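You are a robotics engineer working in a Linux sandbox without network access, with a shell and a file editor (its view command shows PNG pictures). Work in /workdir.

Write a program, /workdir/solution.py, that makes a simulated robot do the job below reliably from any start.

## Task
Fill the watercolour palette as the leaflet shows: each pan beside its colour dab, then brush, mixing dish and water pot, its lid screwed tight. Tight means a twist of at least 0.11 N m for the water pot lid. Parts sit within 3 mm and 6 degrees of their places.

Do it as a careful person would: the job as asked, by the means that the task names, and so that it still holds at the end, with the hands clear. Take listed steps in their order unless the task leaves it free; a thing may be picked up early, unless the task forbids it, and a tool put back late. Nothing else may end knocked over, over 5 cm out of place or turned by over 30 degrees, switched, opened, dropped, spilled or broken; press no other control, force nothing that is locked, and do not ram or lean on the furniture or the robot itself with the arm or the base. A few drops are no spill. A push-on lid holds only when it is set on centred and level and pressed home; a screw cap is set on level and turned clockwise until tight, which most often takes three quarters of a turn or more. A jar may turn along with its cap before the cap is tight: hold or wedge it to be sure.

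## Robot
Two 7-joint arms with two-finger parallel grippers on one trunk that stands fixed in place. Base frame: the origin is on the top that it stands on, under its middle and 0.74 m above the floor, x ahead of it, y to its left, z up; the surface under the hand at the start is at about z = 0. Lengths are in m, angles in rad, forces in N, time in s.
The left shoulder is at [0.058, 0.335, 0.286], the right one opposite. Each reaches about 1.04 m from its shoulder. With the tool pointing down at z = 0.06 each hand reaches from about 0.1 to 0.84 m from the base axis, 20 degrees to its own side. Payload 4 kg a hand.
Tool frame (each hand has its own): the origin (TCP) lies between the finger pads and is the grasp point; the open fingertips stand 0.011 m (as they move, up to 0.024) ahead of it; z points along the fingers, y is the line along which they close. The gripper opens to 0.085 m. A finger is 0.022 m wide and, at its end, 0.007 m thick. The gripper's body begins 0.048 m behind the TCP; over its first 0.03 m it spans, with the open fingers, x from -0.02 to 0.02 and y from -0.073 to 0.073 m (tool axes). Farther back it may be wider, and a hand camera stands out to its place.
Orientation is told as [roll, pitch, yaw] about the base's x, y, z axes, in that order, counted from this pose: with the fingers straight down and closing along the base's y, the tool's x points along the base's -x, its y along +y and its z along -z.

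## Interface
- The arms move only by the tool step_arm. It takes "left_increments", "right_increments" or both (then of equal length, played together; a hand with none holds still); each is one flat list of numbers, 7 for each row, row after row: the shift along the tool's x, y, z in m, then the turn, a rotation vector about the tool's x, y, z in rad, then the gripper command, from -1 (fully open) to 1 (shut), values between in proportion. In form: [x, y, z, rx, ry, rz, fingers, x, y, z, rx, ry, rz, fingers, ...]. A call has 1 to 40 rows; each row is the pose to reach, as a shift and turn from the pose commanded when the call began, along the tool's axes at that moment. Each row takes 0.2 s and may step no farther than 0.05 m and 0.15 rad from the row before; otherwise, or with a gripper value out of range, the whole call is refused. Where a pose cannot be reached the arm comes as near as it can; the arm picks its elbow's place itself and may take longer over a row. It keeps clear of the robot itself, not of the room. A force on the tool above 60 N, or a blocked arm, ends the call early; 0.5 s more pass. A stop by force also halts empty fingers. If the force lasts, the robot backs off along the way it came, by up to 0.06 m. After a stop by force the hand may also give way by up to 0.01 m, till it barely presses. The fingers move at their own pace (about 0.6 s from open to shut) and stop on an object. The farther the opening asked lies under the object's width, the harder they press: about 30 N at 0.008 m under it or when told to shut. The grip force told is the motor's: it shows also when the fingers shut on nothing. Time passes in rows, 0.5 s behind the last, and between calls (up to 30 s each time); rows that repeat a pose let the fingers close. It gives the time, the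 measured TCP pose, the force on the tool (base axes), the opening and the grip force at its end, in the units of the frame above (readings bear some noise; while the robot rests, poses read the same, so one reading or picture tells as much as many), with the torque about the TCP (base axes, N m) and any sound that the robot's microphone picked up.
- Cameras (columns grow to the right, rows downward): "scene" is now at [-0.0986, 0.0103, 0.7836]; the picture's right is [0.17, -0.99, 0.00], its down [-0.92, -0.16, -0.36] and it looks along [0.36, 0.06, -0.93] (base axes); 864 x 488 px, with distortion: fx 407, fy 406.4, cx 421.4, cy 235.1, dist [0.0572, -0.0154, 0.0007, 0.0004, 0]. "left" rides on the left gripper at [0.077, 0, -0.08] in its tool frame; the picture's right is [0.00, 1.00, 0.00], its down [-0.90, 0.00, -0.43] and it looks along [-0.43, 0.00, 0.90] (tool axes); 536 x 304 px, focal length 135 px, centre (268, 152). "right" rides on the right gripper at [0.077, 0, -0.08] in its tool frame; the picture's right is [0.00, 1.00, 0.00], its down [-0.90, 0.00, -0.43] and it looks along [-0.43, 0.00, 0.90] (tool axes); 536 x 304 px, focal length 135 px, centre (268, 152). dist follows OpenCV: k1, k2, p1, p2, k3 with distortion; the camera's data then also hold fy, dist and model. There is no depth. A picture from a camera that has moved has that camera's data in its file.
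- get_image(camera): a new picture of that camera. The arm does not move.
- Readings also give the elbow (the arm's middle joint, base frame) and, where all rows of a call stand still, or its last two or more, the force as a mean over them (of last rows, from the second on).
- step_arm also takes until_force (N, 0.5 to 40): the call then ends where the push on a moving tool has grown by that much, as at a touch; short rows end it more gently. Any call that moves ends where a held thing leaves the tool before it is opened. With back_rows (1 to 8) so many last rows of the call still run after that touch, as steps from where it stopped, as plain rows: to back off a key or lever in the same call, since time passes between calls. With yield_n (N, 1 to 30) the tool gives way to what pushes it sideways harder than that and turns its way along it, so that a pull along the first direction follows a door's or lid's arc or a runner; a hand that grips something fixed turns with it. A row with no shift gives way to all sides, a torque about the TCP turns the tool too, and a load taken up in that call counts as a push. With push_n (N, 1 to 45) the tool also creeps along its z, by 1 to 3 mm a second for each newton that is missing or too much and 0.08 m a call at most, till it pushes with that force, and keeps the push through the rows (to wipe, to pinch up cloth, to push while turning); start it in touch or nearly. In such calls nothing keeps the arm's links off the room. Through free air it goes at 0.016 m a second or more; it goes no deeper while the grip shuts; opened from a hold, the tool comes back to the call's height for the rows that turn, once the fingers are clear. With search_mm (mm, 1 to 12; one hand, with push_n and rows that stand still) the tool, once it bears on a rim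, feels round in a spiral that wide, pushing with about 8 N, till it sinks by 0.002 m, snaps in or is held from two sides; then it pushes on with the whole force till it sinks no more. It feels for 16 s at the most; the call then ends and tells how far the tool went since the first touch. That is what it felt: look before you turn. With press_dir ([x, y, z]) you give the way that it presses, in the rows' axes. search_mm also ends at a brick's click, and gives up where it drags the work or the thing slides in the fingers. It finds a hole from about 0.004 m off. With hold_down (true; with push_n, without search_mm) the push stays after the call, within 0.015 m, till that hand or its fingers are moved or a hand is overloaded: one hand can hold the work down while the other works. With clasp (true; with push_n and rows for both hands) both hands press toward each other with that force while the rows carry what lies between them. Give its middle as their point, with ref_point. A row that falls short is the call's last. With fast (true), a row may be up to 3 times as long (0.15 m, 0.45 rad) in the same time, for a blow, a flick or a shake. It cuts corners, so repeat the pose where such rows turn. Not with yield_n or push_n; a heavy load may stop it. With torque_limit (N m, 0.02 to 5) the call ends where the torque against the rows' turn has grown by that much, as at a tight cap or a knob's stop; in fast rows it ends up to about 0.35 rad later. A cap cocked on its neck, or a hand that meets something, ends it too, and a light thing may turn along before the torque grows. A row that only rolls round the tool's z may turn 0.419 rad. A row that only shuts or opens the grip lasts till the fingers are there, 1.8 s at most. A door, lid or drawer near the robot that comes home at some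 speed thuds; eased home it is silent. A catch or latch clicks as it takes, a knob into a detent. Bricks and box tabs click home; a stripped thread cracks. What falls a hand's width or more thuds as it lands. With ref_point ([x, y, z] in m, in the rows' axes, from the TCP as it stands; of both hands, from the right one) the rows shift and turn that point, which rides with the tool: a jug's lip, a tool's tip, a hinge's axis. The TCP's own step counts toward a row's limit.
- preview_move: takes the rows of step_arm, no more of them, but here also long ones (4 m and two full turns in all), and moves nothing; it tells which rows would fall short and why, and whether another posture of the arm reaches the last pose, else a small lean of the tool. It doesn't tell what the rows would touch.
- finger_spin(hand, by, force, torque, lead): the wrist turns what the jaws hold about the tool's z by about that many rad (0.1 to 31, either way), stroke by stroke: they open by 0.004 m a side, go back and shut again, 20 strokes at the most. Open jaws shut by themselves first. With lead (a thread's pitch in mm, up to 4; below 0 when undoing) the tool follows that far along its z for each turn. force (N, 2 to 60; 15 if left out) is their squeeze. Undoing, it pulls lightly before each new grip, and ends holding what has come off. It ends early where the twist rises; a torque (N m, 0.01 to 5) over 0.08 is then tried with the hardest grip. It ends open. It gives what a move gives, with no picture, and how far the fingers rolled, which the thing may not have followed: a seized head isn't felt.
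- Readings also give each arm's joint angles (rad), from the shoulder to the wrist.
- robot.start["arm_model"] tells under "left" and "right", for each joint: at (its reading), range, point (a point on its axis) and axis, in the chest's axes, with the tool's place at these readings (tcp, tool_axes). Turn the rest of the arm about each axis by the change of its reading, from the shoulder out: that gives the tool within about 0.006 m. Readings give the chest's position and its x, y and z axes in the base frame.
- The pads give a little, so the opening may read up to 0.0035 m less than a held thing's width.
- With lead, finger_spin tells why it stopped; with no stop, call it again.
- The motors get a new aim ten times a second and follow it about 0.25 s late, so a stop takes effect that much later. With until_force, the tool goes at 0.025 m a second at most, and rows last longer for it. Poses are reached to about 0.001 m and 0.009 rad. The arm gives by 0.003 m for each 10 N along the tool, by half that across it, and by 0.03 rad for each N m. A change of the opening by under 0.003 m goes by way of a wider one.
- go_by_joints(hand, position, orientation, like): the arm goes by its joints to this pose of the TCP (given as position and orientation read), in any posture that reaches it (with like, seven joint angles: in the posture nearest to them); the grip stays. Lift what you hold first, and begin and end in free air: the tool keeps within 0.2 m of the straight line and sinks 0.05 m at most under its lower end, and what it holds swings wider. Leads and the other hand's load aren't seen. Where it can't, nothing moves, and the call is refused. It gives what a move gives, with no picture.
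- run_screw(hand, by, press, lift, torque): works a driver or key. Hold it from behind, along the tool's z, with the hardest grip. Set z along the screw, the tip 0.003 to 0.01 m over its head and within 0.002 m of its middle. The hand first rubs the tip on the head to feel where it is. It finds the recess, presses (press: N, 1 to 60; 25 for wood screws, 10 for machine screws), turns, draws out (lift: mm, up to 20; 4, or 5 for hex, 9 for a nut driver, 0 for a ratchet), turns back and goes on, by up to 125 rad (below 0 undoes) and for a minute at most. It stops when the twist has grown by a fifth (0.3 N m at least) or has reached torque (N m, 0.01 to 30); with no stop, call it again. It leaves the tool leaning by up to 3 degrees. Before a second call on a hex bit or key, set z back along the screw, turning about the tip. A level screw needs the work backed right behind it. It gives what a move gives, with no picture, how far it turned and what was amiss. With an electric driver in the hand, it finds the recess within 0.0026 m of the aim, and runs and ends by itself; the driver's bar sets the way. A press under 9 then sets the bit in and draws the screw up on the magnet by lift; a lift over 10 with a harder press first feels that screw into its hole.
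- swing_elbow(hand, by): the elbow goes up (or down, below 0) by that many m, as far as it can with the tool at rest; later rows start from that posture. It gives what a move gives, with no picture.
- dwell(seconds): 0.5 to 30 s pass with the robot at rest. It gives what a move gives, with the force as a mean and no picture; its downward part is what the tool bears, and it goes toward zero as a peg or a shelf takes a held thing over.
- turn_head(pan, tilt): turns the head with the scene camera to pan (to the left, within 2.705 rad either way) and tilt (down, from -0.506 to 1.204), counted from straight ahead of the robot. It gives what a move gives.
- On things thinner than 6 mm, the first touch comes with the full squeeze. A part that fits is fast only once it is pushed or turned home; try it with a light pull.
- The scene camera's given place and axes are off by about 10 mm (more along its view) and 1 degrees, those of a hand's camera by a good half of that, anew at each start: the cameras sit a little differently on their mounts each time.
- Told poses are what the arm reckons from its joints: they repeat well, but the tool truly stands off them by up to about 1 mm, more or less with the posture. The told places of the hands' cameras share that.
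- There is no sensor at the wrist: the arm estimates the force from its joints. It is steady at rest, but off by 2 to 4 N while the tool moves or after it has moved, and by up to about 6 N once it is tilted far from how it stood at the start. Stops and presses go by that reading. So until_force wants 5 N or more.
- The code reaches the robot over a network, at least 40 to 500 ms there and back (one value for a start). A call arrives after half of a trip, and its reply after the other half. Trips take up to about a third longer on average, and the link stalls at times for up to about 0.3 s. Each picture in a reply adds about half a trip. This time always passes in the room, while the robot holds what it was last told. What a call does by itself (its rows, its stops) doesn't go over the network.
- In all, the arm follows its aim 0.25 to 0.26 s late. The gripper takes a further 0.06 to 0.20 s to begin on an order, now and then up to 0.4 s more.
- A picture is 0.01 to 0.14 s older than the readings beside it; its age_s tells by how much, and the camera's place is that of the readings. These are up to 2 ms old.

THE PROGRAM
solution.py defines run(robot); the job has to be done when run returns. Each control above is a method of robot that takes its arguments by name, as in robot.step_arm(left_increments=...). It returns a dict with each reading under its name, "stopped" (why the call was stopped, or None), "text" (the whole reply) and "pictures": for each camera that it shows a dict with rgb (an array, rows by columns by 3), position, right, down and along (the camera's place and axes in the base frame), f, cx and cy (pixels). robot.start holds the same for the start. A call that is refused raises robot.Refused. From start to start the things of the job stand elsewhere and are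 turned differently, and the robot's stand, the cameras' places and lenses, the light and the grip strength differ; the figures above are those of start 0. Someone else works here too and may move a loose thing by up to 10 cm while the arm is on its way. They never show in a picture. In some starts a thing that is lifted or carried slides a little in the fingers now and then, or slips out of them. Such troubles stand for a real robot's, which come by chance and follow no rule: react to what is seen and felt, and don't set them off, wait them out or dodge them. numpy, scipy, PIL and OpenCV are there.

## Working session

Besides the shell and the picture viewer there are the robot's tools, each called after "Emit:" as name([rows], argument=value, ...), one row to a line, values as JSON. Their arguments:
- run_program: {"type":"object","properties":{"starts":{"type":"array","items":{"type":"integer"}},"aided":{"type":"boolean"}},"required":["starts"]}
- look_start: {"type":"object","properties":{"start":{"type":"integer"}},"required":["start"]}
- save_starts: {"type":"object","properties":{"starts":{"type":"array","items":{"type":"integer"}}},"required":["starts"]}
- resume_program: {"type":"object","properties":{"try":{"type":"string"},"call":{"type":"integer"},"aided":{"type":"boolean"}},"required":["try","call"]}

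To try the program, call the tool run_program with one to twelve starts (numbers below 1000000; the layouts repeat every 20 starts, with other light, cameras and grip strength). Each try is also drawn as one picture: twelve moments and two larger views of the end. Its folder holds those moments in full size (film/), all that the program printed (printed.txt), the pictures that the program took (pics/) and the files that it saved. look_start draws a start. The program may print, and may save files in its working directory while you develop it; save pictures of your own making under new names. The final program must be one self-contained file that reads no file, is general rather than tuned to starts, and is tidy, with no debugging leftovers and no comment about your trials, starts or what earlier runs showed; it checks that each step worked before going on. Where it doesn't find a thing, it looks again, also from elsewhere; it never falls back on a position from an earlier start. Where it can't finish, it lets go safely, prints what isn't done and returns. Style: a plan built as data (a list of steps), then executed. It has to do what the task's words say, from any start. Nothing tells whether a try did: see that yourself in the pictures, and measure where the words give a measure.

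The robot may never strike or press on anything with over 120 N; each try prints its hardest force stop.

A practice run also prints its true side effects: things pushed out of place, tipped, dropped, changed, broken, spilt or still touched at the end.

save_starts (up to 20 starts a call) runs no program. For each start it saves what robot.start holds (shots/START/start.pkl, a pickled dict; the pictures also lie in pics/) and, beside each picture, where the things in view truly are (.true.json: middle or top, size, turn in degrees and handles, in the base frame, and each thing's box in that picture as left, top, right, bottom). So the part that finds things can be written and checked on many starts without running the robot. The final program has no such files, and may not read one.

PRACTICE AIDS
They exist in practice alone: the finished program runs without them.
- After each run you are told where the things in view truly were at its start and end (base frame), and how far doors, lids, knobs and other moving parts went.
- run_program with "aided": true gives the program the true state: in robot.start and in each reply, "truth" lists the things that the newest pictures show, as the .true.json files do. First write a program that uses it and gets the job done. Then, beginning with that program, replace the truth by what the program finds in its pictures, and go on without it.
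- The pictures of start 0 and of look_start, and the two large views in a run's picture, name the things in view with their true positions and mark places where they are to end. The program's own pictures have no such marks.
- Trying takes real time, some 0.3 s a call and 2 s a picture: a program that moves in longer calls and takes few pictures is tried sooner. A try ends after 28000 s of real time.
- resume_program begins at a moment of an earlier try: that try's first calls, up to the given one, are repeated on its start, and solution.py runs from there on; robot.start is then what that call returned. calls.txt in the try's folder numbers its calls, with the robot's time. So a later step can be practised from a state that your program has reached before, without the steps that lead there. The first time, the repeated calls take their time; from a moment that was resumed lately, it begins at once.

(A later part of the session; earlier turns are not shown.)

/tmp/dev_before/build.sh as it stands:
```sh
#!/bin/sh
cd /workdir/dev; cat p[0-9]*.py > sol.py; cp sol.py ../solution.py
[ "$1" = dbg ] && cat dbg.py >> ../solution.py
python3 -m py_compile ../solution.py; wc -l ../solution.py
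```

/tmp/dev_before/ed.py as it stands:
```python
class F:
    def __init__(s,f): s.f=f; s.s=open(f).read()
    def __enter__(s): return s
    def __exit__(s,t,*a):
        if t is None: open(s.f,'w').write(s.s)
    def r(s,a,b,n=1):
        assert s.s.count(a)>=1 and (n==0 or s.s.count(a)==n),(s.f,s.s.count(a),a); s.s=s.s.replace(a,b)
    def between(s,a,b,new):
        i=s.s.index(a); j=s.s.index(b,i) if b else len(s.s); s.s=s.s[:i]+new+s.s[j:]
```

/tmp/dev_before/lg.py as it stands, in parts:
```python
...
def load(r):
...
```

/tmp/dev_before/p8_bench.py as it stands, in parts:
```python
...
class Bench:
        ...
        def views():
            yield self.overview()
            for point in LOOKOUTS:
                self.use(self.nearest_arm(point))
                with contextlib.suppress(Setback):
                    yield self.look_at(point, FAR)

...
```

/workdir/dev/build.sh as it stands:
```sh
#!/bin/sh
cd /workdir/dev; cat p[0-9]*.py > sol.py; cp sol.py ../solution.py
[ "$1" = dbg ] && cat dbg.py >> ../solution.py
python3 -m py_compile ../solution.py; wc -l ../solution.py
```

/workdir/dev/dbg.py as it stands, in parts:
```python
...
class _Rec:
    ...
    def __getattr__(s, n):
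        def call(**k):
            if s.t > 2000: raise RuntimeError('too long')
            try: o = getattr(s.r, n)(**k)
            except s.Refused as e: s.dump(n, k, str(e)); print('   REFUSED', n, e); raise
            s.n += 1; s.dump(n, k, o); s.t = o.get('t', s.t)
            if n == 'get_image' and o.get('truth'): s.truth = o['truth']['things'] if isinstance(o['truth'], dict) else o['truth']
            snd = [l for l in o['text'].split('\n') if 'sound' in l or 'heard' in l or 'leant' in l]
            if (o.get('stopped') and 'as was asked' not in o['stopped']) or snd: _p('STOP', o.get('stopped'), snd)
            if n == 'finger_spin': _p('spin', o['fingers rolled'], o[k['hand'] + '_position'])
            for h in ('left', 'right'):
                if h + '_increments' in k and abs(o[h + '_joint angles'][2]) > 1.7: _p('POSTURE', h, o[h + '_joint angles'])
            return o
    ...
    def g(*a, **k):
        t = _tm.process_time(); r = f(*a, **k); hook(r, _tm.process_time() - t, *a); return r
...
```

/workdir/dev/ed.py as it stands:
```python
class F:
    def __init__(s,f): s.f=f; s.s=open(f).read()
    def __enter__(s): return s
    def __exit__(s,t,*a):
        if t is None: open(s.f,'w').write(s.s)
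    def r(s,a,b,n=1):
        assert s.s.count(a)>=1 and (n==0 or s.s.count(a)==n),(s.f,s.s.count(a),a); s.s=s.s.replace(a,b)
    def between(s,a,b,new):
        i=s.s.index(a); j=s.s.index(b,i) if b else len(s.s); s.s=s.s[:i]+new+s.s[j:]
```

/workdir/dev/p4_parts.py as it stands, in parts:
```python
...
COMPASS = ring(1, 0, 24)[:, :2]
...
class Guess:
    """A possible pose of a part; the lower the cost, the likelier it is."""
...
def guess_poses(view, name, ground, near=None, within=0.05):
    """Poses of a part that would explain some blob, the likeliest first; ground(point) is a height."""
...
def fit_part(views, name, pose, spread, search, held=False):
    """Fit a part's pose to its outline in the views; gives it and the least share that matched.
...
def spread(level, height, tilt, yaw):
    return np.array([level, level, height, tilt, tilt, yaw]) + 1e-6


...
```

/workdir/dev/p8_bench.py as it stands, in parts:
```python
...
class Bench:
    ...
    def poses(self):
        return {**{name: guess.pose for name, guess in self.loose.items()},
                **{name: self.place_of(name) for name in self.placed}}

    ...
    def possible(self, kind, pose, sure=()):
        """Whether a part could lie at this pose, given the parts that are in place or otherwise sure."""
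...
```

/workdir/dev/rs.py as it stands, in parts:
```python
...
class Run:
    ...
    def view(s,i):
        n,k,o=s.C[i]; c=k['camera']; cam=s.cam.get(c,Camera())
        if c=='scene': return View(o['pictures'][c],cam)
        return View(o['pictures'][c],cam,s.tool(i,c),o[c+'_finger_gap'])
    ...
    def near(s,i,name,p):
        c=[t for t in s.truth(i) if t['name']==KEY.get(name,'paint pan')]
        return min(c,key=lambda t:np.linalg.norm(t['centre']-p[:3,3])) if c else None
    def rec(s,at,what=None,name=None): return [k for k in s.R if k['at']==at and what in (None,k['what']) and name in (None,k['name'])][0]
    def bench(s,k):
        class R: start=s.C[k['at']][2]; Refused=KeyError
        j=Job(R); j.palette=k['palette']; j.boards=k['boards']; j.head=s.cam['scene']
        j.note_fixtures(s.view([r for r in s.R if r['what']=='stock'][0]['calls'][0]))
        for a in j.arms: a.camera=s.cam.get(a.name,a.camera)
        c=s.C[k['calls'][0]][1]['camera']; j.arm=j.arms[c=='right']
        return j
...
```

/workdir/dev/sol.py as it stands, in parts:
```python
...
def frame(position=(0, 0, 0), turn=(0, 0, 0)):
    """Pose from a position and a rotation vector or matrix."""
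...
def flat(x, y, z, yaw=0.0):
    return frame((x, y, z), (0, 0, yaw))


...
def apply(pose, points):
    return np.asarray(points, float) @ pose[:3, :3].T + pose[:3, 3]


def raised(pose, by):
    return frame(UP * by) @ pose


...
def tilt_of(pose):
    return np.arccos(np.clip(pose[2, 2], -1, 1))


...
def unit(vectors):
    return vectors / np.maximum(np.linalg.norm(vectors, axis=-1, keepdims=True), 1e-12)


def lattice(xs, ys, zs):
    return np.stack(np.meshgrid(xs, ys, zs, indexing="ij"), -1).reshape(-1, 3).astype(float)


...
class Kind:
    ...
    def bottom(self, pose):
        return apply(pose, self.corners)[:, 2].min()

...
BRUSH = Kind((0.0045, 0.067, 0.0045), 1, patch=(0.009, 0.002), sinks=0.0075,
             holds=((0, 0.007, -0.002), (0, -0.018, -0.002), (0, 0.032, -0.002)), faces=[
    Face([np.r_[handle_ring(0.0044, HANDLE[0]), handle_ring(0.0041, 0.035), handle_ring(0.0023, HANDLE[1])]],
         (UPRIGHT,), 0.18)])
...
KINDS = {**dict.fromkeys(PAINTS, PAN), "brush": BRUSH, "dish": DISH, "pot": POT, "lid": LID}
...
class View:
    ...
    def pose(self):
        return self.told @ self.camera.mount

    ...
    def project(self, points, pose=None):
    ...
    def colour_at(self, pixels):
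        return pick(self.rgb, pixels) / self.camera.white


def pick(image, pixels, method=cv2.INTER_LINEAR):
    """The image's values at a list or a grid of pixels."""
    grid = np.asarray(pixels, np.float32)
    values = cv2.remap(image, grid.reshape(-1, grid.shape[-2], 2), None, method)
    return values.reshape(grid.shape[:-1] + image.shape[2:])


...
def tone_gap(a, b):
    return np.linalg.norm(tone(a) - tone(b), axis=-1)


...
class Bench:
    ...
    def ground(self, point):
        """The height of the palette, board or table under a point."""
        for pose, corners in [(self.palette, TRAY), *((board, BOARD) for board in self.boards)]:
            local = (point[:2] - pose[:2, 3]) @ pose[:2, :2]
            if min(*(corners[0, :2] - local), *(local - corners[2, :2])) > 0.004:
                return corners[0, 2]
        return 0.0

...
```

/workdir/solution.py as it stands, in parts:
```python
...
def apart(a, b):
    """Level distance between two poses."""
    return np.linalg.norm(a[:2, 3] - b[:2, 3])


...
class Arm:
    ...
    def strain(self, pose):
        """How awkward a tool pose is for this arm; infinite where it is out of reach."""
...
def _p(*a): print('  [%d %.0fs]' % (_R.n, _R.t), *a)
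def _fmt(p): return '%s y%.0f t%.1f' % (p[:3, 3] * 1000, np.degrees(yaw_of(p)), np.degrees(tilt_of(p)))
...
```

```bash
cd /workdir/dev; mkdir -p old20; cp p[0-9]*.py old20/; cat > /tmp/e.py <<'E'
from ed import F
with F('p4_parts.py') as f:
    f.r('''def outline_points(view''','''def sweep_poses(views, name, near):
    """Poses of a round part, flat, perched or propped up near a point, whose outline follows edges in all views."""
    def evidence(view, shapes):
        pixels = view.project(shapes).astype(np.float32)
        outline = np.take_along_axis(pixels, (COMPASS @ pixels.transpose(0, 2, 1)).argmax(2)[..., None], 1)
        inner, outer = (view.colour_at(outline + way * COMPASS) for way in (-1.7, 1.7))
        step = np.linalg.norm(np.log((inner + 0.05) / (outer + 0.05)), axis=-1)
        return (np.minimum(step, 0.25) * (tone_gap(inner, view.camera.colours[name]) < 0.17)).mean(1)

    kind, span, guesses = KINDS[name], np.arange(-0.045, 0.046, 0.003), []
    spots = near + lattice(span, span, [0])
    rests = [(height, 0, 0) for height in np.arange(0, 0.04, 0.006)]
    for height, tilt, yaw in rests + list(lattice([0], (0.6, 1, 1.3), np.radians(range(0, 360, 20)))):
        rest = flat(0, 0, 0, yaw) @ frame(turn=(tilt, 0, 0))
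        rest = raised(rest, height - kind.bottom(rest))
        scores = sum(evidence(view, spots[:, None] + apply(rest, kind.corners)) for view in views)
        guesses.append(Guess(name, frame(spots[scores.argmax()]) @ rest, -scores.max()))
    return sorted(guesses, key=lambda g: g.cost)[:6]


def outline_points(view''')
E
./py /tmp/e.py; ./build.sh dbg; cat > t_x.py <<'E'
from rs import *
import sys,time
for s,ats in (('020_start37',[100,105,112]),('020_start93',[107,111,118,124,178,182,237,250]),('020_start27',[142,160])):
  r=Run(s)
  for at in ats:
    k=r.rec(at,'measure','dish'); j=r.bench(k); vs=[r.view(c) for c in k['calls']]
    t=r.near(k['calls'][1],'dish',k['pose']) or r.near(k['calls'][0],'dish',k['pose'])
    t0=time.time(); p=k['pose'][:3,3]
    G=sweep_poses(vs,'dish',np.r_[p[:2],j.ground(p)]); t0=time.time()-t0
    print(s,at,t['tilt'],'%.1fs'%t0,' | '.join('%.2f t%.0f d%.0f m%.2f'%(-g.cost,np.degrees(tilt_of(g.pose)),1000*np.linalg.norm(g.pose[:3,3]-t['centre']),fit_part(vs,'dish',g.pose,spread(0.005,0.006,0.15,0.2),5)[1]) for g in G))
E
./py t_x.py
```

```text
2140 ../solution.py
020_start37 100 0 1.4s 0.44 t57 d22 m0.27 | 0.43 t74 d21 m0.25 | 0.43 t57 d22 m0.36 | 0.42 t57 d22 m0.30 | 0.42 t74 d22 m0.23 | 0.42 t74 d21 m0.26
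020_start37 105 0 1.3s 0.45 t0 d34 m0.28 | 0.44 t34 d30 m0.33 | 0.44 t57 d24 m0.21 | 0.44 t74 d31 m0.41 | 0.44 t57 d34 m0.31 | 0.44 t57 d31 m0.36
020_start37 112 54 1.4s 0.40 t74 d37 m0.22 | 0.40 t74 d39 m0.26 | 0.39 t74 d3 m0.38 | 0.39 t57 d2 m0.74 | 0.38 t57 d2 m0.79 | 0.38 t57 d35 m0.34
020_start93 107 0 1.4s 0.40 t74 d27 m0.36 | 0.40 t74 d30 m0.32 | 0.39 t34 d28 m0.35 | 0.39 t57 d23 m0.32 | 0.39 t57 d23 m0.30 | 0.39 t74 d27 m0.35
020_start93 111 0 1.4s 0.48 t0 d1 m0.84 | 0.46 t0 d8 m0.65 | 0.45 t74 d25 m0.44 | 0.44 t57 d26 m0.31 | 0.44 t57 d23 m0.42 | 0.43 t74 d26 m0.40
020_start93 118 0 1.5s 0.42 t57 d22 m0.31 | 0.41 t34 d27 m0.29 | 0.41 t34 d27 m0.28 | 0.40 t34 d27 m0.35 | 0.40 t34 d27 m0.32 | 0.40 t57 d24 m0.31
020_start93 124 0 1.5s 0.42 t0 d9 m0.60 | 0.41 t74 d28 m0.24 | 0.40 t74 d26 m0.28 | 0.40 t57 d34 m0.38 | 0.39 t57 d27 m0.36 | 0.38 t57 d46 m0.26
020_start93 178 57 1.4s 0.48 t74 d6 m0.42 | 0.48 t74 d6 m0.45 | 0.47 t34 d10 m0.35 | 0.47 t74 d6 m0.52 | 0.47 t74 d6 m0.34 | 0.46 t57 d7 m0.67
020_start93 182 57 1.3s 0.38 t74 d9 m0.24 | 0.37 t57 d43 m0.39 | 0.37 t57 d1 m0.56 | 0.36 t57 d43 m0.38 | 0.35 t57 d44 m0.39 | 0.35 t74 d44 m0.36
020_start93 237 57 1.3s 0.40 t57 d2 m0.60 | 0.38 t34 d5 m0.25 | 0.38 t57 d2 m0.72 | 0.37 t74 d13 m0.29 | 0.37 t74 d12 m0.35 | 0.37 t74 d3 m0.42
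020_start93 250 57 1.4s 0.39 t57 d8 m0.23 | 0.39 t74 d8 m0.31 | 0.38 t74 d8 m0.18 | 0.38 t74 d10 m0.27 | 0.38 t34 d5 m0.25 | 0.38 t74 d11 m0.23
020_start27 142 71 1.5s 0.43 t74 d3 m0.75 | 0.42 t74 d2 m0.56 | 0.42 t74 d38 m0.38 | 0.42 t74 d4 m0.40 | 0.42 t74 d2 m0.75 | 0.42 t57 d2 m0.69
020_start27 160 71 1.4s 0.40 t57 d35 m0.38 | 0.39 t57 d38 m0.29 | 0.38 t74 d29 m0.23 | 0.38 t57 d30 m0.32 | 0.38 t74 d15 m0.26 | 0.38 t57 d12 m0.32
```

```bash
cd /workdir/dev; cat > /tmp/e.py <<'E'
from ed import F
with F('p4_parts.py') as f:
    f.between('def sweep_poses','def outline_points','''def edge_maps(view):
    """For each way of the COMPASS, how clearly an edge runs across it at or beside each pixel."""
    light = np.log(cv2.GaussianBlur(view.rgb, (0, 0), 0.8) + 15)
    slopes = np.stack([cv2.Scharr(light, cv2.CV_32F, *way) / 32 for way in ((1, 0), (0, 1))], -1)
    power = (slopes ** 2).sum((2, 3)) + 1e-9
    clarity = view.clear * power / (0.6 * power + 0.4 * cv2.blur(power, (5, 5)) + 0.002)
    return [cv2.dilate(clarity * (((slopes @ way) ** 2).sum(-1) / power) ** 16, np.ones((3, 3))) for way in COMPASS]


def sweep_poses(views, name, near):
    """Poses of a round part, flat, perched or propped up near a point, whose outline follows edges in all views."""
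    def evidence(view, shapes):
        pixels = view.project(shapes)
        outline = np.take_along_axis(pixels, (COMPASS @ pixels.transpose(0, 2, 1)).argmax(2)[..., None], 1)
        return np.mean([pick(*pair) for pair in zip(maps[view], outline.transpose(1, 0, 2))], 0)

    kind, span, guesses = KINDS[name], np.arange(-0.045, 0.046, 0.003), []
    spots, maps = near + lattice(span, span, [0]), {view: edge_maps(view) for view in views}
    for height, tilt, yaw in np.r_[lattice(np.arange(0, 0.04, 0.006), [0], [0]),
                                   lattice([0], (0.6, 1, 1.3), np.radians(range(0, 360, 20)))]:
        rest = flat(0, 0, 0, yaw) @ frame(turn=(tilt, 0, 0))
        rest = raised(rest, height - kind.bottom(rest))
        scores = np.prod([evidence(view, spots[:, None] + apply(rest, kind.corners)) for view in views], 0)
        guesses.append(Guess(name, frame(spots[scores.argmax()]) @ rest, -scores.max()))
    return sorted(guesses, key=lambda g: g.cost)[:6]


''')
E
./py /tmp/e.py; grep -n "def outline_points" p4_parts.py; ./build.sh dbg; ./py t_x.py
```

```text
152:def outline_points(view, shape, pose):
2147 ../solution.py
020_start37 100 0 2.0s 0.40 t0 d7 m0.64 | 0.39 t0 d2 m0.77 | 0.35 t74 d23 m0.38 | 0.32 t74 d21 m0.30 | 0.32 t0 d20 m0.22 | 0.32 t0 d14 m0.20
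020_start37 105 0 2.0s 0.46 t0 d2 m0.75 | 0.42 t0 d8 m0.77 | 0.29 t74 d29 m0.35 | 0.25 t0 d15 m0.45 | 0.24 t74 d24 m0.36 | 0.23 t0 d52 m0.32
020_start37 112 54 1.8s 0.35 t57 d2 m0.79 | 0.31 t34 d3 m0.36 | 0.29 t34 d3 m0.30 | 0.29 t34 d3 m0.26 | 0.28 t57 d3 m0.48 | 0.25 t34 d3 m0.33
020_start93 107 0 1.8s 0.58 t0 d1 m0.78 | 0.26 t34 d28 m0.30 | 0.26 t34 d28 m0.31 | 0.26 t34 d27 m0.35 | 0.25 t34 d28 m0.38 | 0.25 t0 d27 m0.29
020_start93 111 0 1.8s 0.88 t0 d1 m0.84 | 0.64 t0 d8 m0.65 | 0.43 t0 d14 m0.52 | 0.33 t57 d23 m0.32 | 0.31 t0 d32 m0.30 | 0.31 t34 d26 m0.35
020_start93 118 0 1.6s 0.30 t34 d27 m0.28 | 0.29 t0 d39 m0.32 | 0.29 t0 d2 m0.70 | 0.29 t0 d33 m0.30 | 0.28 t57 d23 m0.29 | 0.27 t34 d27 m0.25
020_start93 124 0 1.9s 0.49 t0 d7 m0.87 | 0.48 t0 d2 m0.86 | 0.31 t0 d14 m0.28 | 0.27 t74 d22 m0.35 | 0.22 t74 d21 m0.22 | 0.22 t74 d23 m0.29
020_start93 178 57 1.8s 0.59 t57 d7 m0.77 | 0.56 t74 d6 m0.82 | 0.53 t34 d12 m0.47 | 0.50 t34 d12 m0.43 | 0.48 t57 d7 m0.73 | 0.48 t34 d12 m0.51
020_start93 182 57 1.7s 0.26 t34 d37 m0.33 | 0.25 t34 d37 m0.29 | 0.25 t34 d39 m0.39 | 0.23 t34 d37 m0.29 | 0.22 t74 d41 m0.34 | 0.22 t57 d39 m0.41
020_start93 237 57 1.6s 0.40 t57 d2 m0.60 | 0.29 t57 d2 m0.43 | 0.28 t34 d5 m0.44 | 0.26 t74 d3 m0.44 | 0.26 t34 d7 m0.34 | 0.26 t34 d7 m0.37
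020_start93 250 57 1.7s 0.28 t57 d2 m0.57 | 0.27 t57 d3 m0.41 | 0.26 t34 d4 m0.32 | 0.24 t74 d2 m0.39 | 0.23 t57 d4 m0.24 | 0.23 t74 d2 m0.24
020_start27 142 71 1.9s 0.35 t74 d2 m0.73 | 0.30 t57 d2 m0.36 | 0.29 t74 d3 m0.73 | 0.27 t34 d8 m0.29 | 0.26 t0 d6 m0.37 | 0.26 t74 d8 m0.35
020_start27 160 71 1.8s 0.24 t34 d29 m0.33 | 0.24 t34 d29 m0.35 | 0.22 t34 d29 m0.32 | 0.21 t74 d4 m0.48 | 0.21 t0 d34 m0.30 | 0.20 t74 d25 m0.31
```

```bash
cd /workdir/dev; cat > /tmp/e.py <<'E'
from ed import F
with F('p4_parts.py') as f:
    f.r('''def outline_points(view''','''def cross_bearings(eyes, poses):
    """A brush's pose from two poses that each look right from one eye."""
    normal = np.cross(poses[1][:3, 1], poses[1][:3, 3] - eyes[1])
    rays = apply(poses[0], lattice([0], [-0.05, 0.05], [0])) - eyes[0]
    tip, butt = eyes[0] + rays * np.clip((eyes[1] - eyes[0]) @ normal / (rays @ normal), 0.5, 2)[:, None]
    x, y, z = unit(butt - tip)
    return flat(*(tip + butt) / 2, np.arctan2(-x, y)) @ frame(turn=(np.arcsin(z), 0, 0))


def outline_points(view''')
    f.r('''    kind = KINDS[known.name]

    def guesses():
        yield known
        nearby = ([g for g in guess_poses(view, known.name, ground, known.pose[:3, 3]) if possible(kind, g.pose)][:4]
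                  for view in views)
        yield from sorted(sum(nearby, []), key=lambda g: g.cost)
''','''    kind, near = KINDS[known.name], known.pose[:3, 3]

    def guesses():
        yield known
        nearby = [[g for g in guess_poses(view, known.name, ground, near) if possible(kind, g.pose)][:4]
                  for view in views]
        yield from sorted(sum(nearby, []), key=lambda g: g.cost)
        if kind is BRUSH and all(nearby):
            pose = cross_bearings([view.pose[:3, 3] for view in views], [some[0].pose for some in nearby])
            yield Guess("brush", pose, 0)
        if kind.round and (best is None or best.cost > 0.35):
            yield from sweep_poses(views, known.name, np.r_[near[:2], ground(near)])
''')
with F('p8_bench.py') as f:
    f.r("- floor < 0.04\n","- floor < 0.046\n")
E
./py /tmp/e.py; ./build.sh dbg; ./py t_re.py 020_start29:49,54,68,72,76,80,181 020_start37:100,105,112,124,128 020_start93:107,111,118,124,134,138,142,146,178,182,237,250 020_start27:142,146,160 | cut -c1-220
```

```text
2161 ../solution.py
020_start29 49 brush old None | new brush[355.3  32.1  26.6] y2 t13.9 c0.10 | true ([0.354, 0.034, 0.026], 16)
020_start29 54 brush old None | new brush[355.5  32.3  26.7] y2 t13.8 c0.04 | true ([0.354, 0.034, 0.026], 16)
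020_start29 68 brush old None | new brush[350.7  37.5  26.3] y3 t22.5 c0.05 | true ([0.35, 0.039, 0.026], 24)
020_start29 72 brush old None | new brush[351.1  37.5  25.9] y3 t22.3 c0.04 | true ([0.35, 0.039, 0.026], 24)
020_start29 76 brush old None | new brush[351.   37.4  25.9] y3 t22.2 c0.14 | true ([0.35, 0.039, 0.026], 24)
020_start29 80 brush old None | new None | true ([0.35, 0.039, 0.026], 24)
020_start29 181 dish old None | new dish[265.7  13.9  11.4] y-37 t169.2 c0.20 | true ([0.265, 0.013, 0.012], 167)
020_start29 7 1.88s each
020_start37 100 dish old None | new dish[ 363.6 -269.7   50. ] y-1 t0.5 c0.22 | true ([0.364, -0.269, 0.05], 0)
020_start37 100 lid old [ 355.4 -328.4   10.9] y68 t6.3 c0.30 | new lid[ 355.4 -328.4   10.9] y68 t6.3 c0.30 | true ([0.356, -0.328, 0.012], 0)
020_start37 105 dish old None | new dish[ 363.5 -269.4   49.8] y0 t1.0 c0.25 | true ([0.364, -0.269, 0.05], 0)
020_start37 105 pot old None | new None | true ([0.358, -0.259, 0.024], 0)
020_start37 112 dish old None | new dish[ 377.2 -290.1   26.9] y20 t53.9 c0.21 | true ([0.377, -0.29, 0.027], 54)
020_start37 112 pot old [ 358.  -259.5   23.2] y8 t1.2 c0.27 | new pot[ 358.  -259.5   23.2] y8 t1.2 c0.27 | true ([0.358, -0.259, 0.024], 0)
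020_start37 124 dish old None | new None | true ([0.377, -0.29, 0.027], 54)
020_start37 128 dish old None | new None | true ([0.377, -0.29, 0.027], 54)
020_start37 8 2.71s each
020_start93 107 dish old None | new dish[ 289.5 -249.3   49.5] y-0 t0.7 c0.21 | true ([0.29, -0.249, 0.05], 0)
020_start93 107 brown old [ 233.4 -319.6   11.6] y152 t3.7 c0.03 | new brown[ 233.4 -319.6   11.6] y152 t3.7 c0.03 | true ([0.233, -0.319, 0.012], 0)
020_start93 107 lid old [ 283.5 -322.9   11.6] y-47 t3.9 c0.10 | new lid[ 283.5 -322.9   11.6] y-47 t3.9 c0.10 | true ([0.283, -0.322, 0.012], 0)
020_start93 111 dish old None | new dish[ 290.1 -249.2   50. ] y-2 t0.8 c0.16 | true ([0.29, -0.249, 0.05], 0)
020_start93 111 pot old None | new None | true ([0.283, -0.25, 0.024], 0)
020_start93 111 lid old [ 283.5 -322.6   12. ] y-52 t5.7 c0.22 | new lid[ 283.5 -322.6   12. ] y-52 t5.7 c0.22 | true ([0.283, -0.322, 0.012], 0)
020_start93 118 dish old None | new dish[ 289.6 -249.6   49.6] y116 t179.5 c0.46 | true ([0.29, -0.249, 0.05], 0)
020_start93 124 dish old None | new dish[ 290.1 -249.6   49.6] y-3 t0.4 c0.14 | true ([0.29, -0.249, 0.05], 0)
020_start93 134 dish old None | new dish[ 289.8 -249.5   49.8] y-2 t0.4 c0.14 | true ([0.29, -0.249, 0.05], 0)
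020_start93 138 dish old None | new dish[ 289.8 -249.9   49.4] y2 t0.8 c0.18 | true ([0.29, -0.249, 0.05], 0)
020_start93 138 black old None | new None | true ([0.233, -0.319, 0.012], 0)
020_start93 138 lid old [ 283.6 -323.3   11.9] y-46 t5.6 c0.12 | new lid[ 283.6 -323.3   11.9] y-46 t5.6 c0.12 | true ([0.283, -0.322, 0.012], 0)
020_start93 142 dish old None | new None | true ([0.264, -0.219, 0.028], 57)
020_start93 142 red old [ 178.7 -269.    11.9] y58 t5.0 c0.17 | new red[ 178.7 -269.    11.9] y58 t5.0 c0.17 | true ([0.178, -0.268, 0.012], 0)
020_start93 142 brown old [ 233.4 -319.3   11.8] y151 t4.7 c0.02 | new brown[ 233.4 -319.3   11.8] y151 t4.7 c0.02 | true ([0.233, -0.319, 0.012], 0)
020_start93 146 dish old None | new None | true ([0.264, -0.219, 0.028], 57)
020_start93 146 brown old [ 233.2 -319.5   11.3] y151 t2.1 c0.03 | new brown[ 233.2 -319.5   11.3] y151 t2.1 c0.03 | true ([0.233, -0.319, 0.012], 0)
020_start93 146 lid old [ 283.2 -322.5   11.1] y-39 t3.6 c0.04 | new lid[ 283.2 -322.5   11.1] y-39 t3.6 c0.04 | true ([0.283, -0.322, 0.012], 0)
020_start93 178 dish old [ 264.2 -222.3    9.1] y59 t171.7 c0.58 | new dish[ 265.7 -219.7   27.6] y-177 t60.3 c0.30 | true ([0.264, -0.219, 0.028], 57)
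020_start93 178 red old [ 179.  -269.    11.8] y58 t3.3 c0.20 | new red[ 179.  -269.    11.8] y58 t3.3 c0.20 | true ([0.178, -0.268, 0.012], 0)
020_start93 182 dish old None | new None | true ([0.264, -0.219, 0.028], 57)
020_start93 182 pot old [ 282.4 -251.    20.4] y-89 t8.0 c0.43 | new pot[ 282.4 -251.    20.4] y-89 t8.0 c0.43 | true ([0.283, -0.25, 0.024], 0)
020_start93 237 dish old None | new dish[ 265.2 -219.8   27.4] y180 t59.1 c0.37 | true ([0.264, -0.219, 0.028], 57)
020_start93 237 pot old [ 283.4 -251.6   22.7] y90 t3.0 c0.40 | new pot[ 283.4 -251.6   22.7] y90 t3.0 c0.40 | true ([0.283, -0.25, 0.024], 0)
020_start93 250 dish old None | new dish[ 265.3 -219.5   28.4] y-173 t122.5 c0.52 | true ([0.264, -0.219, 0.028], 57)
020_start93 25 2.17s each
020_start27 142 dish old None | new dish[ 354.6 -263.6   27.9] y3 t72.0 c0.42 | true ([0.355, -0.264, 0.028], 71)
020_start27 142 pot old [ 361.1 -234.8   20.9] y91 t5.8 c0.44 | new pot[ 361.1 -234.8   20.9] y91 t5.8 c0.44 | true ([0.362, -0.235, 0.024], 0)
020_start27 142 lid old [ 360.3 -296.8   11.4] y-146 t1.6 c0.07 | new lid[ 360.3 -296.8   11.4] y-146 t1.6 c0.07 | true ([0.361, -0.297, 0.012], 0)
020_start27 146 dish old None | new None | true ([0.355, -0.264, 0.028], 71)
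020_start27 146 pot old [ 361.7 -236.3   22.6] y90 t4.7 c0.23 | new pot[ 361.7 -236.3   22.6] y90 t4.7 c0.23 | true ([0.362, -0.235, 0.024], 0)
020_start27 160 dish old None | new None | true ([0.355, -0.264, 0.028], 71)
020_start27 160 lid old [ 359.8 -297.1   11. ] y-153 t4.9 c0.46 | new lid[ 359.8 -297.1   11. ] y-153 t4.9 c0.46 | true ([0.361, -0.297, 0.012], 0)
020_start27 7 2.73s each
```

```bash
cd /workdir/dev; cat > x_drop3.py <<'E'

import random as _rnd
_follow = Arm.follow; _DROPPED = []
def _follow2(s, poses, stride=0.045, **o):
    poses = list(poses); load = _J.load
    if load and s is _J.arm and len(poses) > 6 and not o and _DROPPED.count(load.name) < 2 and tilt_of(s.aim @ load.pose) < 0.5 and 'pot' in _J.loose and load.name in ('dish', 'brush', 'orange', 'purple'):
        rnd = _rnd.Random(int(_R.t * 10) + _R.n); pot = _J.loose['pot'].pose
        goal = frame([pot[0, 3] + rnd.uniform(-.018, .018), pot[1, 3] + rnd.uniform(-.018, .018), 0.088], s.aim[:3, :3])
        if s.strain(goal) < 3 and apart(goal, s.aim) < .3:
            _DROPPED.append(load.name)
            _follow(s, [raised(s.aim, 0.088 - s.aim[2, 3]), goal]); load.felt_at = goal[:3, 3] + (rnd.uniform(-.02, .02), rnd.uniform(-.02, .02), 0)
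            keep = s.opening; s.opening = load.width + 0.005; _follow(s, [s.aim] * 3); s.opening = keep
            _follow(s, [raised(s.aim, 0.02)] * 3); _p('DROP', load.name, _fmt(s.aim @ load.pose))
            return "dropped"
    return _follow(s, poses, stride, **o)
Arm.follow = _follow2
ATTEMPTS = 14
PLAN = [("survey",), ("put", "orange"), ("put", "purple"), ("put", "brush"), ("put", "dish"), ("put", "pot"), ("withdraw",)]
E
./build.sh dbg; sed -i 's/if s.t > 2000/if s.t > 1100/' ../solution.py; cat x_drop3.py >> ../solution.py
(./py t_re.py 017_start84 017_start101 017_start63 019_start25 019_start30 020_start22 020_start31 020_start39 > /tmp/re.txt 2>&1 &) ; sleep 1
```

```text
2161 ../solution.py
```

Emit:
run_program(starts=[27,37,93,22,24,31,35,39], aided=true)

```text
start 27: the program ran to its end; ended at 704 s after 287 calls; force stops 0; side effects: none; picture: runs/021_start27/film.png
truly, at the start (base frame, m): paint pan middle [0.463, 0.214, 0.012], turned -104.0 degrees; paint pan middle [0.209, 0.127, 0.01], turned 134.0 degrees; paint pan middle [0.241, -0.223, 0.012], turned 1.0 degrees; paint pan middle [0.311, 0.207, 0.012], turned 50.0 degrees; paint pan middle [0.104, 0.218, 0.006], turned 165.0 degrees; paint pan middle [0.312, -0.405, 0.012], turned 19.0 degrees; paint pan middle [0.377, 0.112, 0.012], turned 77.0 degrees; paint pan middle [0.456, 0.154, 0.012], turned -101.0 degrees; paint pan middle [0.266, 0.247, 0.012], turned 112.0 degrees; paint pan middle [0.184, -0.241, 0.006], turned 45.0 degrees; paint pan middle [0.351, 0.314, 0.012], turned 63.0 degrees; paint pan middle [0.46, 0.302, 0.012], turned -1.0 degrees; pocket brush middle [0.439, -0.322, 0.018], turned -90.0 degrees; square water pot middle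 [0.359, -0.237, 0.024], turned -90.0 degrees; mixing dish middle [0.359, -0.384, 0.014], turned -90.0 degrees; water pot lid middle [0.36, -0.293, 0.012], turned -93.0 degrees
truly, at the end (base frame, m): paint pan middle [0.463, 0.214, 0.012], turned -104.0 degrees; paint pan middle [0.341, 0.021, 0.024], turned 90.0 degrees; paint pan middle [0.24, -0.223, 0.012], turned 1.0 degrees; paint pan middle [0.311, 0.207, 0.012], turned 50.0 degrees; paint pan middle [0.341, -0.048, 0.024], turned 90.0 degrees; paint pan middle [0.312, -0.405, 0.012], turned 20.0 degrees; paint pan middle [0.377, 0.112, 0.012], turned 77.0 degrees; paint pan middle [0.456, 0.154, 0.012], turned -101.0 degrees; paint pan middle [0.266, 0.247, 0.012], turned 112.0 degrees; paint pan middle [0.184, -0.241, 0.006], turned 45.0 degrees; paint pan middle [0.351, 0.314, 0.012], turned 63.0 degrees; paint pan middle [0.46, 0.302, 0.012], turned -1.0 degrees; pocket brush middle [0.31, -0.022, 0.03], turned -90.0 degrees; square water pot middle [0.341, -0.127, 0.036], turned -90.0 degrees; mixing dish middle [0.278, -0.127, 0.026], turned 74.0 degrees; water pot lid middle [0.36, -0.292, 0.012], turned -93.0 degrees
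                                                                                                                                                                                                                                                                                                                                                                                                                                                                                                                                                                                                                                                                                                                                                                                                                                                                                                                                                                                                                                                                                                                                                                                                                                                                                                                                                                                                                                                                                                                                                                                                                                                                                                                                                                                                                                                                                                                                                                                                                                                                                                                                                                                                                                                                                                                                                                                                                                                                                                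                                                             
calls 287 sim 703.3 real 1013 cpu 175

start 37: the program ran to its end; ended at 336 s after 173 calls; force stops 0; side effects: none; picture: runs/021_start37/film.png
truly, at the start (base frame, m): paint pan middle [0.489, 0.253, 0.006], turned 2.0 degrees; paint pan middle [0.246, 0.2, 0.012], turned -116.0 degrees; paint pan middle [0.149, -0.186, 0.006], turned 104.0 degrees; paint pan middle [0.327, 0.225, 0.012], turned -85.0 degrees; paint pan middle [0.253, 0.302, 0.012], turned -84.0 degrees; paint pan middle [0.321, 0.166, 0.012], turned -103.0 degrees; paint pan middle [0.539, 0.225, 0.006], turned 167.0 degrees; paint pan middle [0.28, 0.237, 0.012], turned -88.0 degrees; paint pan middle [0.196, -0.269, 0.006], turned -121.0 degrees; paint pan middle [0.383, 0.306, 0.012], turned 100.0 degrees; paint pan middle [0.565, 0.29, 0.006], turned -159.0 degrees; pocket brush middle [0.448, -0.333, 0.018], turned -83.0 degrees; square water pot middle [0.358, -0.259, 0.024], turned -83.0 degrees; mixing dish middle [0.395, -0.414, 0.014], turned 46.0 degrees; water pot lid middle [0.356, -0.328, 0.012], turned -173.0 degrees; paint parts board middle [0.327, 0.225, 0.005], turned -93.0 degrees
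truly, at the end (base frame, m): paint pan middle [0.489, 0.253, 0.006], turned 2.0 degrees; paint pan middle [0.341, 0.021, 0.024], turned 90.0 degrees; paint pan middle [0.149, -0.186, 0.006], turned 104.0 degrees; paint pan middle [0.327, 0.225, 0.012], turned -85.0 degrees; paint pan middle [0.341, -0.048, 0.024], turned -90.0 degrees; paint pan middle [0.158, -0.425, 0.006], turned -160.0 degrees; paint pan middle [0.321, 0.166, 0.012], turned -103.0 degrees; paint pan middle [0.539, 0.225, 0.006], turned 167.0 degrees; paint pan middle [0.28, 0.237, 0.012], turned -88.0 degrees; paint pan middle [0.196, -0.269, 0.006], turned -121.0 degrees; paint pan middle [0.383, 0.306, 0.012], turned 100.0 degrees; paint pan middle [0.565, 0.29, 0.006], turned -159.0 degrees; pocket brush middle [0.31, -0.023, 0.03], turned -90.0 degrees; square water pot middle [0.341, -0.127, 0.036], turned -90.0 degrees; mixing dish middle [0.279, -0.127, 0.026], turned 76.0 degrees; water pot lid middle [0.356, -0.328, 0.012], turned -172.0 degrees
                                                                                                                                                                                                                                                                                                                                                                                                                                                                                                                                                                                                                                                                                                                                                                                                                                                                                                                                                                                                                                                                                                                                                                                                                                                                                                                                                                                                         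                                                                                                                                                                                                                                                                                                                                                                                                                                                                                                                                                                                                                                                                                                                                                                                                                                                                                                                                                                                                                                                                                                                                                      
calls 173 sim 336.2 real 542 cpu 76

start 93: the program ran to its end; ended at 1108 s after 384 calls; force stops 0; side effects: none; picture: runs/021_start93/film.png
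truly, at the start (base frame, m): paint pan middle [0.332, 0.2, 0.012], turned -138.0 degrees; paint pan middle [0.154, 0.116, 0.011], turned 85.0 degrees; paint pan middle [0.178, -0.268, 0.012], turned 148.0 degrees; paint pan middle [0.28, 0.225, 0.012], turned -81.0 degrees; paint pan middle [0.172, 0.266, 0.012], turned -126.0 degrees; paint pan middle [0.261, -0.494, 0.006], turned -131.0 degrees; paint pan middle [0.28, 0.153, 0.012], turned -99.0 degrees; paint pan middle [0.411, 0.141, 0.01], turned 64.0 degrees; paint pan middle [0.146, 0.212, 0.006], turned -15.0 degrees; paint pan middle [0.233, -0.319, 0.012], turned -119.0 degrees; paint pan middle [0.307, 0.271, 0.012], turned 20.0 degrees; paint pan middle [0.529, 0.255, 0.006], turned 131.0 degrees; pocket brush middle [0.363, -0.335, 0.018], turned -90.0 degrees; square water pot middle [0.283, -0.25, 0.024], turned -90.0 degrees; mixing dish middle [0.258, -0.412, 0.014], turned 126.0 degrees; water pot lid middle [0.283, -0.322, 0.012], turned -90.0 degrees
truly, at the end (base frame, m): paint pan middle [0.332, 0.2, 0.012], turned -138.0 degrees; paint pan middle [0.291, 0.022, 0.024], turned 90.0 degrees; paint pan middle [0.179, -0.268, 0.012], turned 148.0 degrees; paint pan middle [0.28, 0.225, 0.012], turned -81.0 degrees; paint pan middle [0.291, -0.049, 0.024], turned -90.0 degrees; paint pan middle [0.261, -0.494, 0.006], turned -131.0 degrees; paint pan middle [0.28, 0.153, 0.012], turned -99.0 degrees; paint pan middle [0.411, 0.141, 0.01], turned 64.0 degrees; paint pan middle [0.146, 0.212, 0.006], turned -15.0 degrees; paint pan middle [0.234, -0.319, 0.012], turned -119.0 degrees; paint pan middle [0.307, 0.271, 0.012], turned 20.0 degrees; paint pan middle [0.529, 0.255, 0.006],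 turned 131.0 degrees; pocket brush middle [0.26, -0.022, 0.03], turned -90.0 degrees; square water pot middle [0.284, -0.249, 0.024], turned -91.0 degrees; mixing dish middle [0.228, -0.128, 0.026], turned -113.0 degrees; water pot lid middle [0.283, -0.322, 0.012], turned -90.0 degrees
                                                                                                                                                                                                                                                                                                                                                                                                                                                                                                                                                                                                                                                                                                                                                                                                                                                                                                                                                                                                                                                                                                                                                                                                                                                                                                                                                                                                                                                                                                                                                                                                                                                                                                                                                                                                                                                                                                                                                                                                                                                                                                                                                                                               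                                                                                                                                                                                                                                                                                                                                                             
calls 384 sim 1107.4 real 1768 cpu 479

start 22: the program ran to its end; ended at 477 s after 230 calls; force stops 0; side effects: none; picture: runs/021_start22/film.png
truly, at the start (base frame, m): paint pan middle [0.425, 0.321, 0.012], turned -65.0 degrees; paint pan middle [0.197, 0.326, 0.006], turned 2.0 degrees; paint pan middle [0.271, -0.178, 0.012], turned -138.0 degrees; paint pan middle [0.346, 0.339, 0.012], turned 70.0 degrees; paint pan middle [0.28, 0.388, 0.012], turned 55.0 degrees; paint pan middle [0.13, -0.278, 0.006], turned -116.0 degrees; paint pan middle [0.381, 0.292, 0.012], turned 165.0 degrees; paint pan middle [0.457, 0.272, 0.011], turned 53.0 degrees; paint pan middle [0.253, 0.318, 0.012], turned -79.0 degrees; paint pan middle [0.136, -0.131, 0.006], turned -118.0 degrees; paint pan middle [0.329, 0.393, 0.012], turned -94.0 degrees; paint pan middle [0.586, 0.396, 0.006], turned 13.0 degrees; pocket brush middle [0.42, -0.236, 0.018], turned -91.0 degrees; square water pot middle [0.379, -0.167, 0.024], turned 16.0 degrees; mixing dish middle [0.355, -0.32, 0.014], turned 25.0 degrees; water pot lid middle [0.292, -0.234, 0.012], turned 128.0 degrees
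truly, at the end (base frame, m): paint pan middle [0.425, 0.321, 0.012], turned -65.0 degrees; paint pan middle [0.341, 0.121, 0.024], turned -90.0 degrees; paint pan middle [0.271, -0.178, 0.012], turned -137.0 degrees; paint pan middle [0.346, 0.339, 0.012], turned 70.0 degrees; paint pan middle [0.341, 0.052, 0.024], turned 90.0 degrees; paint pan middle [0.13, -0.278, 0.006], turned -116.0 degrees; paint pan middle [0.381, 0.292, 0.012], turned 165.0 degrees; paint pan middle [0.457, 0.272, 0.011], turned 53.0 degrees; paint pan middle [0.253, 0.318, 0.012], turned -79.0 degrees; paint pan middle [0.136, -0.131, 0.006], turned -118.0 degrees; paint pan middle [0.329, 0.393, 0.012], turned -94.0 degrees; paint pan middle [0.586, 0.396, 0.006], turned 13.0 degrees; pocket brush middle [0.31, 0.078, 0.03], turned -90.0 degrees; square water pot middle [0.342, -0.028, 0.036], turned 0.0 degrees; mixing dish middle [0.279, -0.027, 0.026], turned 60.0 degrees; water pot lid middle [0.292, -0.234, 0.012], turned 128.0 degrees
                                                                                                                                                                                                                                                                                                                                                                                                                                                                                                                                                                                                                                                                                                                                                                                                                                                                                                                                                                                                                                                                                                                                                                                                                                                                                                                                                                                                               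                                                                                                                                                                                                                                                                                                                                                                                                                                                                                                                                                                                                                                                                                                                                                                                                                                                                                                                                                                                                                                                                                                                                               
calls 230 sim 476.9 real 782 cpu 122

start 24: the program ran to its end; ended at 635 s after 299 calls; force stops 0; side effects: none; picture: runs/021_start24/film.png
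truly, at the start (base frame, m): paint pan middle [0.426, 0.277, 0.006], turned 114.0 degrees; paint pan middle [0.099, 0.22, 0.006], turned -2.0 degrees; paint pan middle [0.216, -0.205, 0.012], turned 24.0 degrees; paint pan middle [0.339, 0.325, 0.012], turned -35.0 degrees; paint pan middle [0.173, 0.421, 0.012], turned -63.0 degrees; paint pan middle [0.15, -0.286, 0.01], turned 140.0 degrees; paint pan middle [0.303, 0.231, 0.012], turned -164.0 degrees; paint pan middle [0.358, 0.253, 0.012], turned -99.0 degrees; paint pan middle [0.228, 0.346, 0.012], turned 134.0 degrees; paint pan middle [0.078, -0.163, 0.006], turned -123.0 degrees; paint pan middle [0.282, 0.376, 0.012], turned -96.0 degrees; paint pan middle [0.416, 0.366, 0.009], turned 65.0 degrees; pocket brush middle [0.365, -0.247, 0.018], turned -88.0 degrees; square water pot middle [0.313, -0.141, 0.024], turned 171.0 degrees; mixing dish middle [0.304, -0.311, 0.014], turned -4.0 degrees; water pot lid middle [0.285, -0.237, 0.012], turned -88.0 degrees
truly, at the end (base frame, m): paint pan middle [0.426, 0.277, 0.006], turned 114.0 degrees; paint pan middle [0.291, 0.121, 0.024], turned -90.0 degrees; paint pan middle [0.217, -0.205, 0.012], turned 24.0 degrees; paint pan middle [0.339, 0.325, 0.012], turned -35.0 degrees; paint pan middle [0.291, 0.051, 0.024], turned -90.0 degrees; paint pan middle [0.15, -0.286, 0.01], turned 140.0 degrees; paint pan middle [0.303, 0.231, 0.012], turned -164.0 degrees; paint pan middle [0.358, 0.253, 0.012], turned -99.0 degrees; paint pan middle [0.228, 0.346, 0.012], turned 134.0 degrees; paint pan middle [0.078, -0.163, 0.006], turned -123.0 degrees; paint pan middle [0.282, 0.376, 0.012], turned -96.0 degrees; paint pan middle [0.416, 0.366, 0.009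], turned 65.0 degrees; pocket brush middle [0.26, 0.078, 0.03], turned -90.0 degrees; square water pot middle [0.291, -0.027, 0.036], turned 180.0 degrees; mixing dish middle [0.228, -0.027, 0.026], turned 103.0 degrees; water pot lid middle [0.286, -0.237, 0.012], turned -88.0 degrees
                                                                                                                                                                                                                                                                                                                                                                                                                                                                                                                                                                                                                                                                                                                                                                                                                                                                                                                                                                                                                                                                                                                                                                                                                                                                                                                                                                                                                                                                                                                                                                                                                                                                                                                                                                                                                                                                                                                                                                                                                                                                                                                                                                                                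                                                                                                                                                                                                                                                                                                                                                             
calls 299 sim 634.4 real 1001 cpu 172

start 31: the program ran to its end; ended at 1102 s after 481 calls; force stops 0; side effects: none; picture: runs/021_start31/film.png
truly, at the start (base frame, m): paint pan middle [0.337, 0.386, 0.012], turned 51.0 degrees; paint pan middle [0.156, 0.255, 0.011], turned 38.0 degrees; paint pan middle [0.164, -0.109, 0.012], turned -75.0 degrees; paint pan middle [0.278, 0.362, 0.012], turned -78.0 degrees; paint pan middle [0.038, 0.45, 0.006], turned -119.0 degrees; paint pan middle [0.054, -0.21, 0.006], turned -130.0 degrees; paint pan middle [0.255, 0.285, 0.012], turned 13.0 degrees; paint pan middle [0.329, 0.277, 0.012], turned -47.0 degrees; paint pan middle [0.147, 0.301, 0.01], turned 76.0 degrees; paint pan middle [0.228, -0.208, 0.012], turned 160.0 degrees; paint pan middle [0.227, 0.415, 0.012], turned 74.0 degrees; paint pan middle [0.353, 0.438, 0.012], turned -90.0 degrees; pocket brush middle [0.363, -0.185, 0.018], turned -90.0 degrees; square water pot middle [0.278, -0.084, 0.024], turned 48.0 degrees; mixing dish middle [0.429, -0.386, 0.008], turned 34.0 degrees; water pot lid middle [0.291, -0.153, 0.012], turned 156.0 degrees
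truly, at the end (base frame, m): paint pan middle [0.337, 0.386, 0.012], turned 51.0 degrees; paint pan middle [0.233, -0.026, 0.014], turned -179.0 degrees; paint pan middle [0.164, -0.109, 0.012], turned -75.0 degrees; paint pan middle [0.278, 0.362, 0.012], turned -78.0 degrees; paint pan middle [0.038, 0.45, 0.006], turned -119.0 degrees; paint pan middle [0.054, -0.21, 0.006], turned -130.0 degrees; paint pan middle [0.255, 0.285, 0.012], turned 13.0 degrees; paint pan middle [0.329, 0.277, 0.012], turned -47.0 degrees; paint pan middle [0.147, 0.301, 0.01], turned 76.0 degrees; paint pan middle [0.228, -0.208, 0.012], turned 160.0 degrees; paint pan middle [0.227, 0.415, 0.012], turned 74.0 degrees; paint pan middle [0.353, 0.438, 0.012], turned -90.0 degrees; pocket brush middle [0.363, -0.185, 0.018], turned -90.0 degrees; square water pot middle [0.278, -0.084, 0.024], turned 48.0 degrees; mixing dish middle [0.429, -0.386, 0.008], turned 34.0 degrees; water pot lid middle [0.291, -0.153, 0.012], turned 156.0 degrees
                                                                                                                                                                                                                                                                                                                                                                                                                                                                                                                                                                                                                                                                                                                                                                                                                                                                                                                                                                                                                                                                                                                                                                                                                                                                                                                                                                                                            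                                                                                                                                                                                                                                                                                                                                                                                                                                                                                                                                                                                                                                                                                                                                                                                                                                                                                                                                                                                                                                                                                                                                                
calls 481 sim 1102.4 real 1628 cpu 294

start 35: the program ran to its end; ended at 679 s after 315 calls; force stops 0; side effects: none; picture: runs/021_start35/film.png
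truly, at the start (base frame, m): paint pan middle [0.463, 0.416, 0.01], turned -138.0 degrees; paint pan middle [0.195, 0.364, 0.009], turned 144.0 degrees; paint pan middle [0.208, -0.031, 0.006], turned -125.0 degrees; paint pan middle [0.359, 0.442, 0.012], turned 169.0 degrees; paint pan middle [0.23, 0.512, 0.012], turned 88.0 degrees; paint pan middle [0.1, -0.168, 0.006], turned 102.0 degrees; paint pan middle [0.327, 0.385, 0.012], turned 90.0 degrees; paint pan middle [0.466, 0.326, 0.01], turned -47.0 degrees; paint pan middle [0.214, 0.425, 0.012], turned 55.0 degrees; paint pan middle [0.1, -0.007, 0.006], turned -92.0 degrees; paint pan middle [0.328, 0.525, 0.012], turned -49.0 degrees; paint pan middle [0.445, 0.525, 0.012], turned 118.0 degrees; pocket brush middle [0.457, -0.132, 0.018], turned -91.0 degrees; square water pot middle [0.393, -0.06, 0.024], turned -73.0 degrees; mixing dish middle [0.412, -0.313, 0.008], turned 116.0 degrees; water pot lid middle [0.357, -0.148, 0.012], turned -53.0 degrees
truly, at the end (base frame, m): paint pan middle [0.463, 0.416, 0.01], turned -138.0 degrees; paint pan middle [0.341, 0.221, 0.024], turned 90.0 degrees; paint pan middle [0.208, -0.031, 0.006], turned -125.0 degrees; paint pan middle [0.359, 0.442, 0.012], turned 169.0 degrees; paint pan middle [0.341, 0.151, 0.024], turned 90.0 degrees; paint pan middle [0.1, -0.168, 0.006], turned 102.0 degrees; paint pan middle [0.327, 0.385, 0.012], turned 90.0 degrees; paint pan middle [0.466, 0.326, 0.01], turned -47.0 degrees; paint pan middle [0.214, 0.425, 0.012], turned 55.0 degrees; paint pan middle [0.1, -0.007, 0.006], turned -92.0 degrees; paint pan middle [0.328, 0.525, 0.012], turned -49.0 degrees; paint pan middle [0.445, 0.525, 0.012], turned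 118.0 degrees; pocket brush middle [0.31, 0.177, 0.03], turned -90.0 degrees; square water pot middle [0.341, 0.072, 0.036], turned -90.0 degrees; mixing dish middle [0.278, 0.072, 0.026], turned 125.0 degrees; water pot lid middle [0.362, -0.145, 0.012], turned -52.0 degrees
                                                                                                                                                                                                                                                                                                                                                                                                                                                                                                                                                                                                                                                                                                                                                                                                                                                                                                                                                                                                                                                                                                                                                                                                                                                                                                                                                                                                                                                                                                                                                                                                                                                                                                                                                                                                                                                                                                                                                                                                                                                                                                                                                                                                          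                                                                                                                                                                                                                                                                                                                                                    
calls 315 sim 679.1 real 997 cpu 148

start 39: the program ran to its end; ended at 678 s after 331 calls; force stops 0; side effects: none; picture: runs/021_start39/film.png
truly, at the start (base frame, m): paint pan middle [0.373, 0.314, 0.012], turned 22.0 degrees; paint pan middle [0.226, 0.282, 0.012], turned -61.0 degrees; paint pan middle [0.288, -0.181, 0.012], turned 27.0 degrees; paint pan middle [0.33, 0.325, 0.012], turned -81.0 degrees; paint pan middle [0.179, 0.366, 0.006], turned -70.0 degrees; paint pan middle [0.204, -0.359, 0.006], turned -148.0 degrees; paint pan middle [0.335, 0.221, 0.012], turned 65.0 degrees; paint pan middle [0.453, 0.231, 0.012], turned -23.0 degrees; paint pan middle [0.252, 0.325, 0.012], turned -81.0 degrees; paint pan middle [0.239, -0.219, 0.012], turned 165.0 degrees; paint pan middle [0.33, 0.397, 0.012], turned -96.0 degrees; paint pan middle [0.456, 0.379, 0.011], turned -126.0 degrees; pocket brush middle [0.413, -0.235, 0.018], turned -90.0 degrees; square water pot middle [0.339, -0.131, 0.024], turned -10.0 degrees; mixing dish middle [0.333, -0.297, 0.014], turned -90.0 degrees; water pot lid middle [0.357, -0.237, 0.012], turned -169.0 degrees
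truly, at the end (base frame, m): paint pan middle [0.373, 0.314, 0.012], turned 22.0 degrees; paint pan middle [0.341, 0.122, 0.024], turned -90.0 degrees; paint pan middle [0.288, -0.181, 0.012], turned 27.0 degrees; paint pan middle [0.33, 0.325, 0.012], turned -81.0 degrees; paint pan middle [0.341, 0.051, 0.024], turned -90.0 degrees; paint pan middle [0.204, -0.359, 0.006], turned -148.0 degrees; paint pan middle [0.335, 0.221, 0.012], turned 65.0 degrees; paint pan middle [0.453, 0.231, 0.012], turned -23.0 degrees; paint pan middle [0.252, 0.325, 0.012], turned -81.0 degrees; paint pan middle [0.239, -0.219, 0.012], turned 165.0 degrees; paint pan middle [0.33, 0.397, 0.012], turned -96.0 degrees; paint pan middle [0.456, 0.379, 0.011], turned -126.0 degrees; pocket brush middle [0.31, 0.079, 0.03], turned -90.0 degrees; square water pot middle [0.341, -0.028, 0.036], turned 0.0 degrees; mixing dish middle [0.279, -0.027, 0.026], turned -172.0 degrees; water pot lid middle [0.357, -0.239, 0.012], turned -169.0 degrees
                                                                                                                                                                                                                                                                                                                                                                                                                                                                                                                                                                                                                                                                                                                                                                                                                                                                                                                                                                                                                                                                                                                                                                                                                                                                                                                                                                                                             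                                                                                                                                                                                                                                                                                                                                                                                                                                                                                                                                                                                                                                                                                                                                                                                                                                                                                                                                                                                                                                                                                                                                                
calls 331 sim 678.0 real 1017 cpu 175
```

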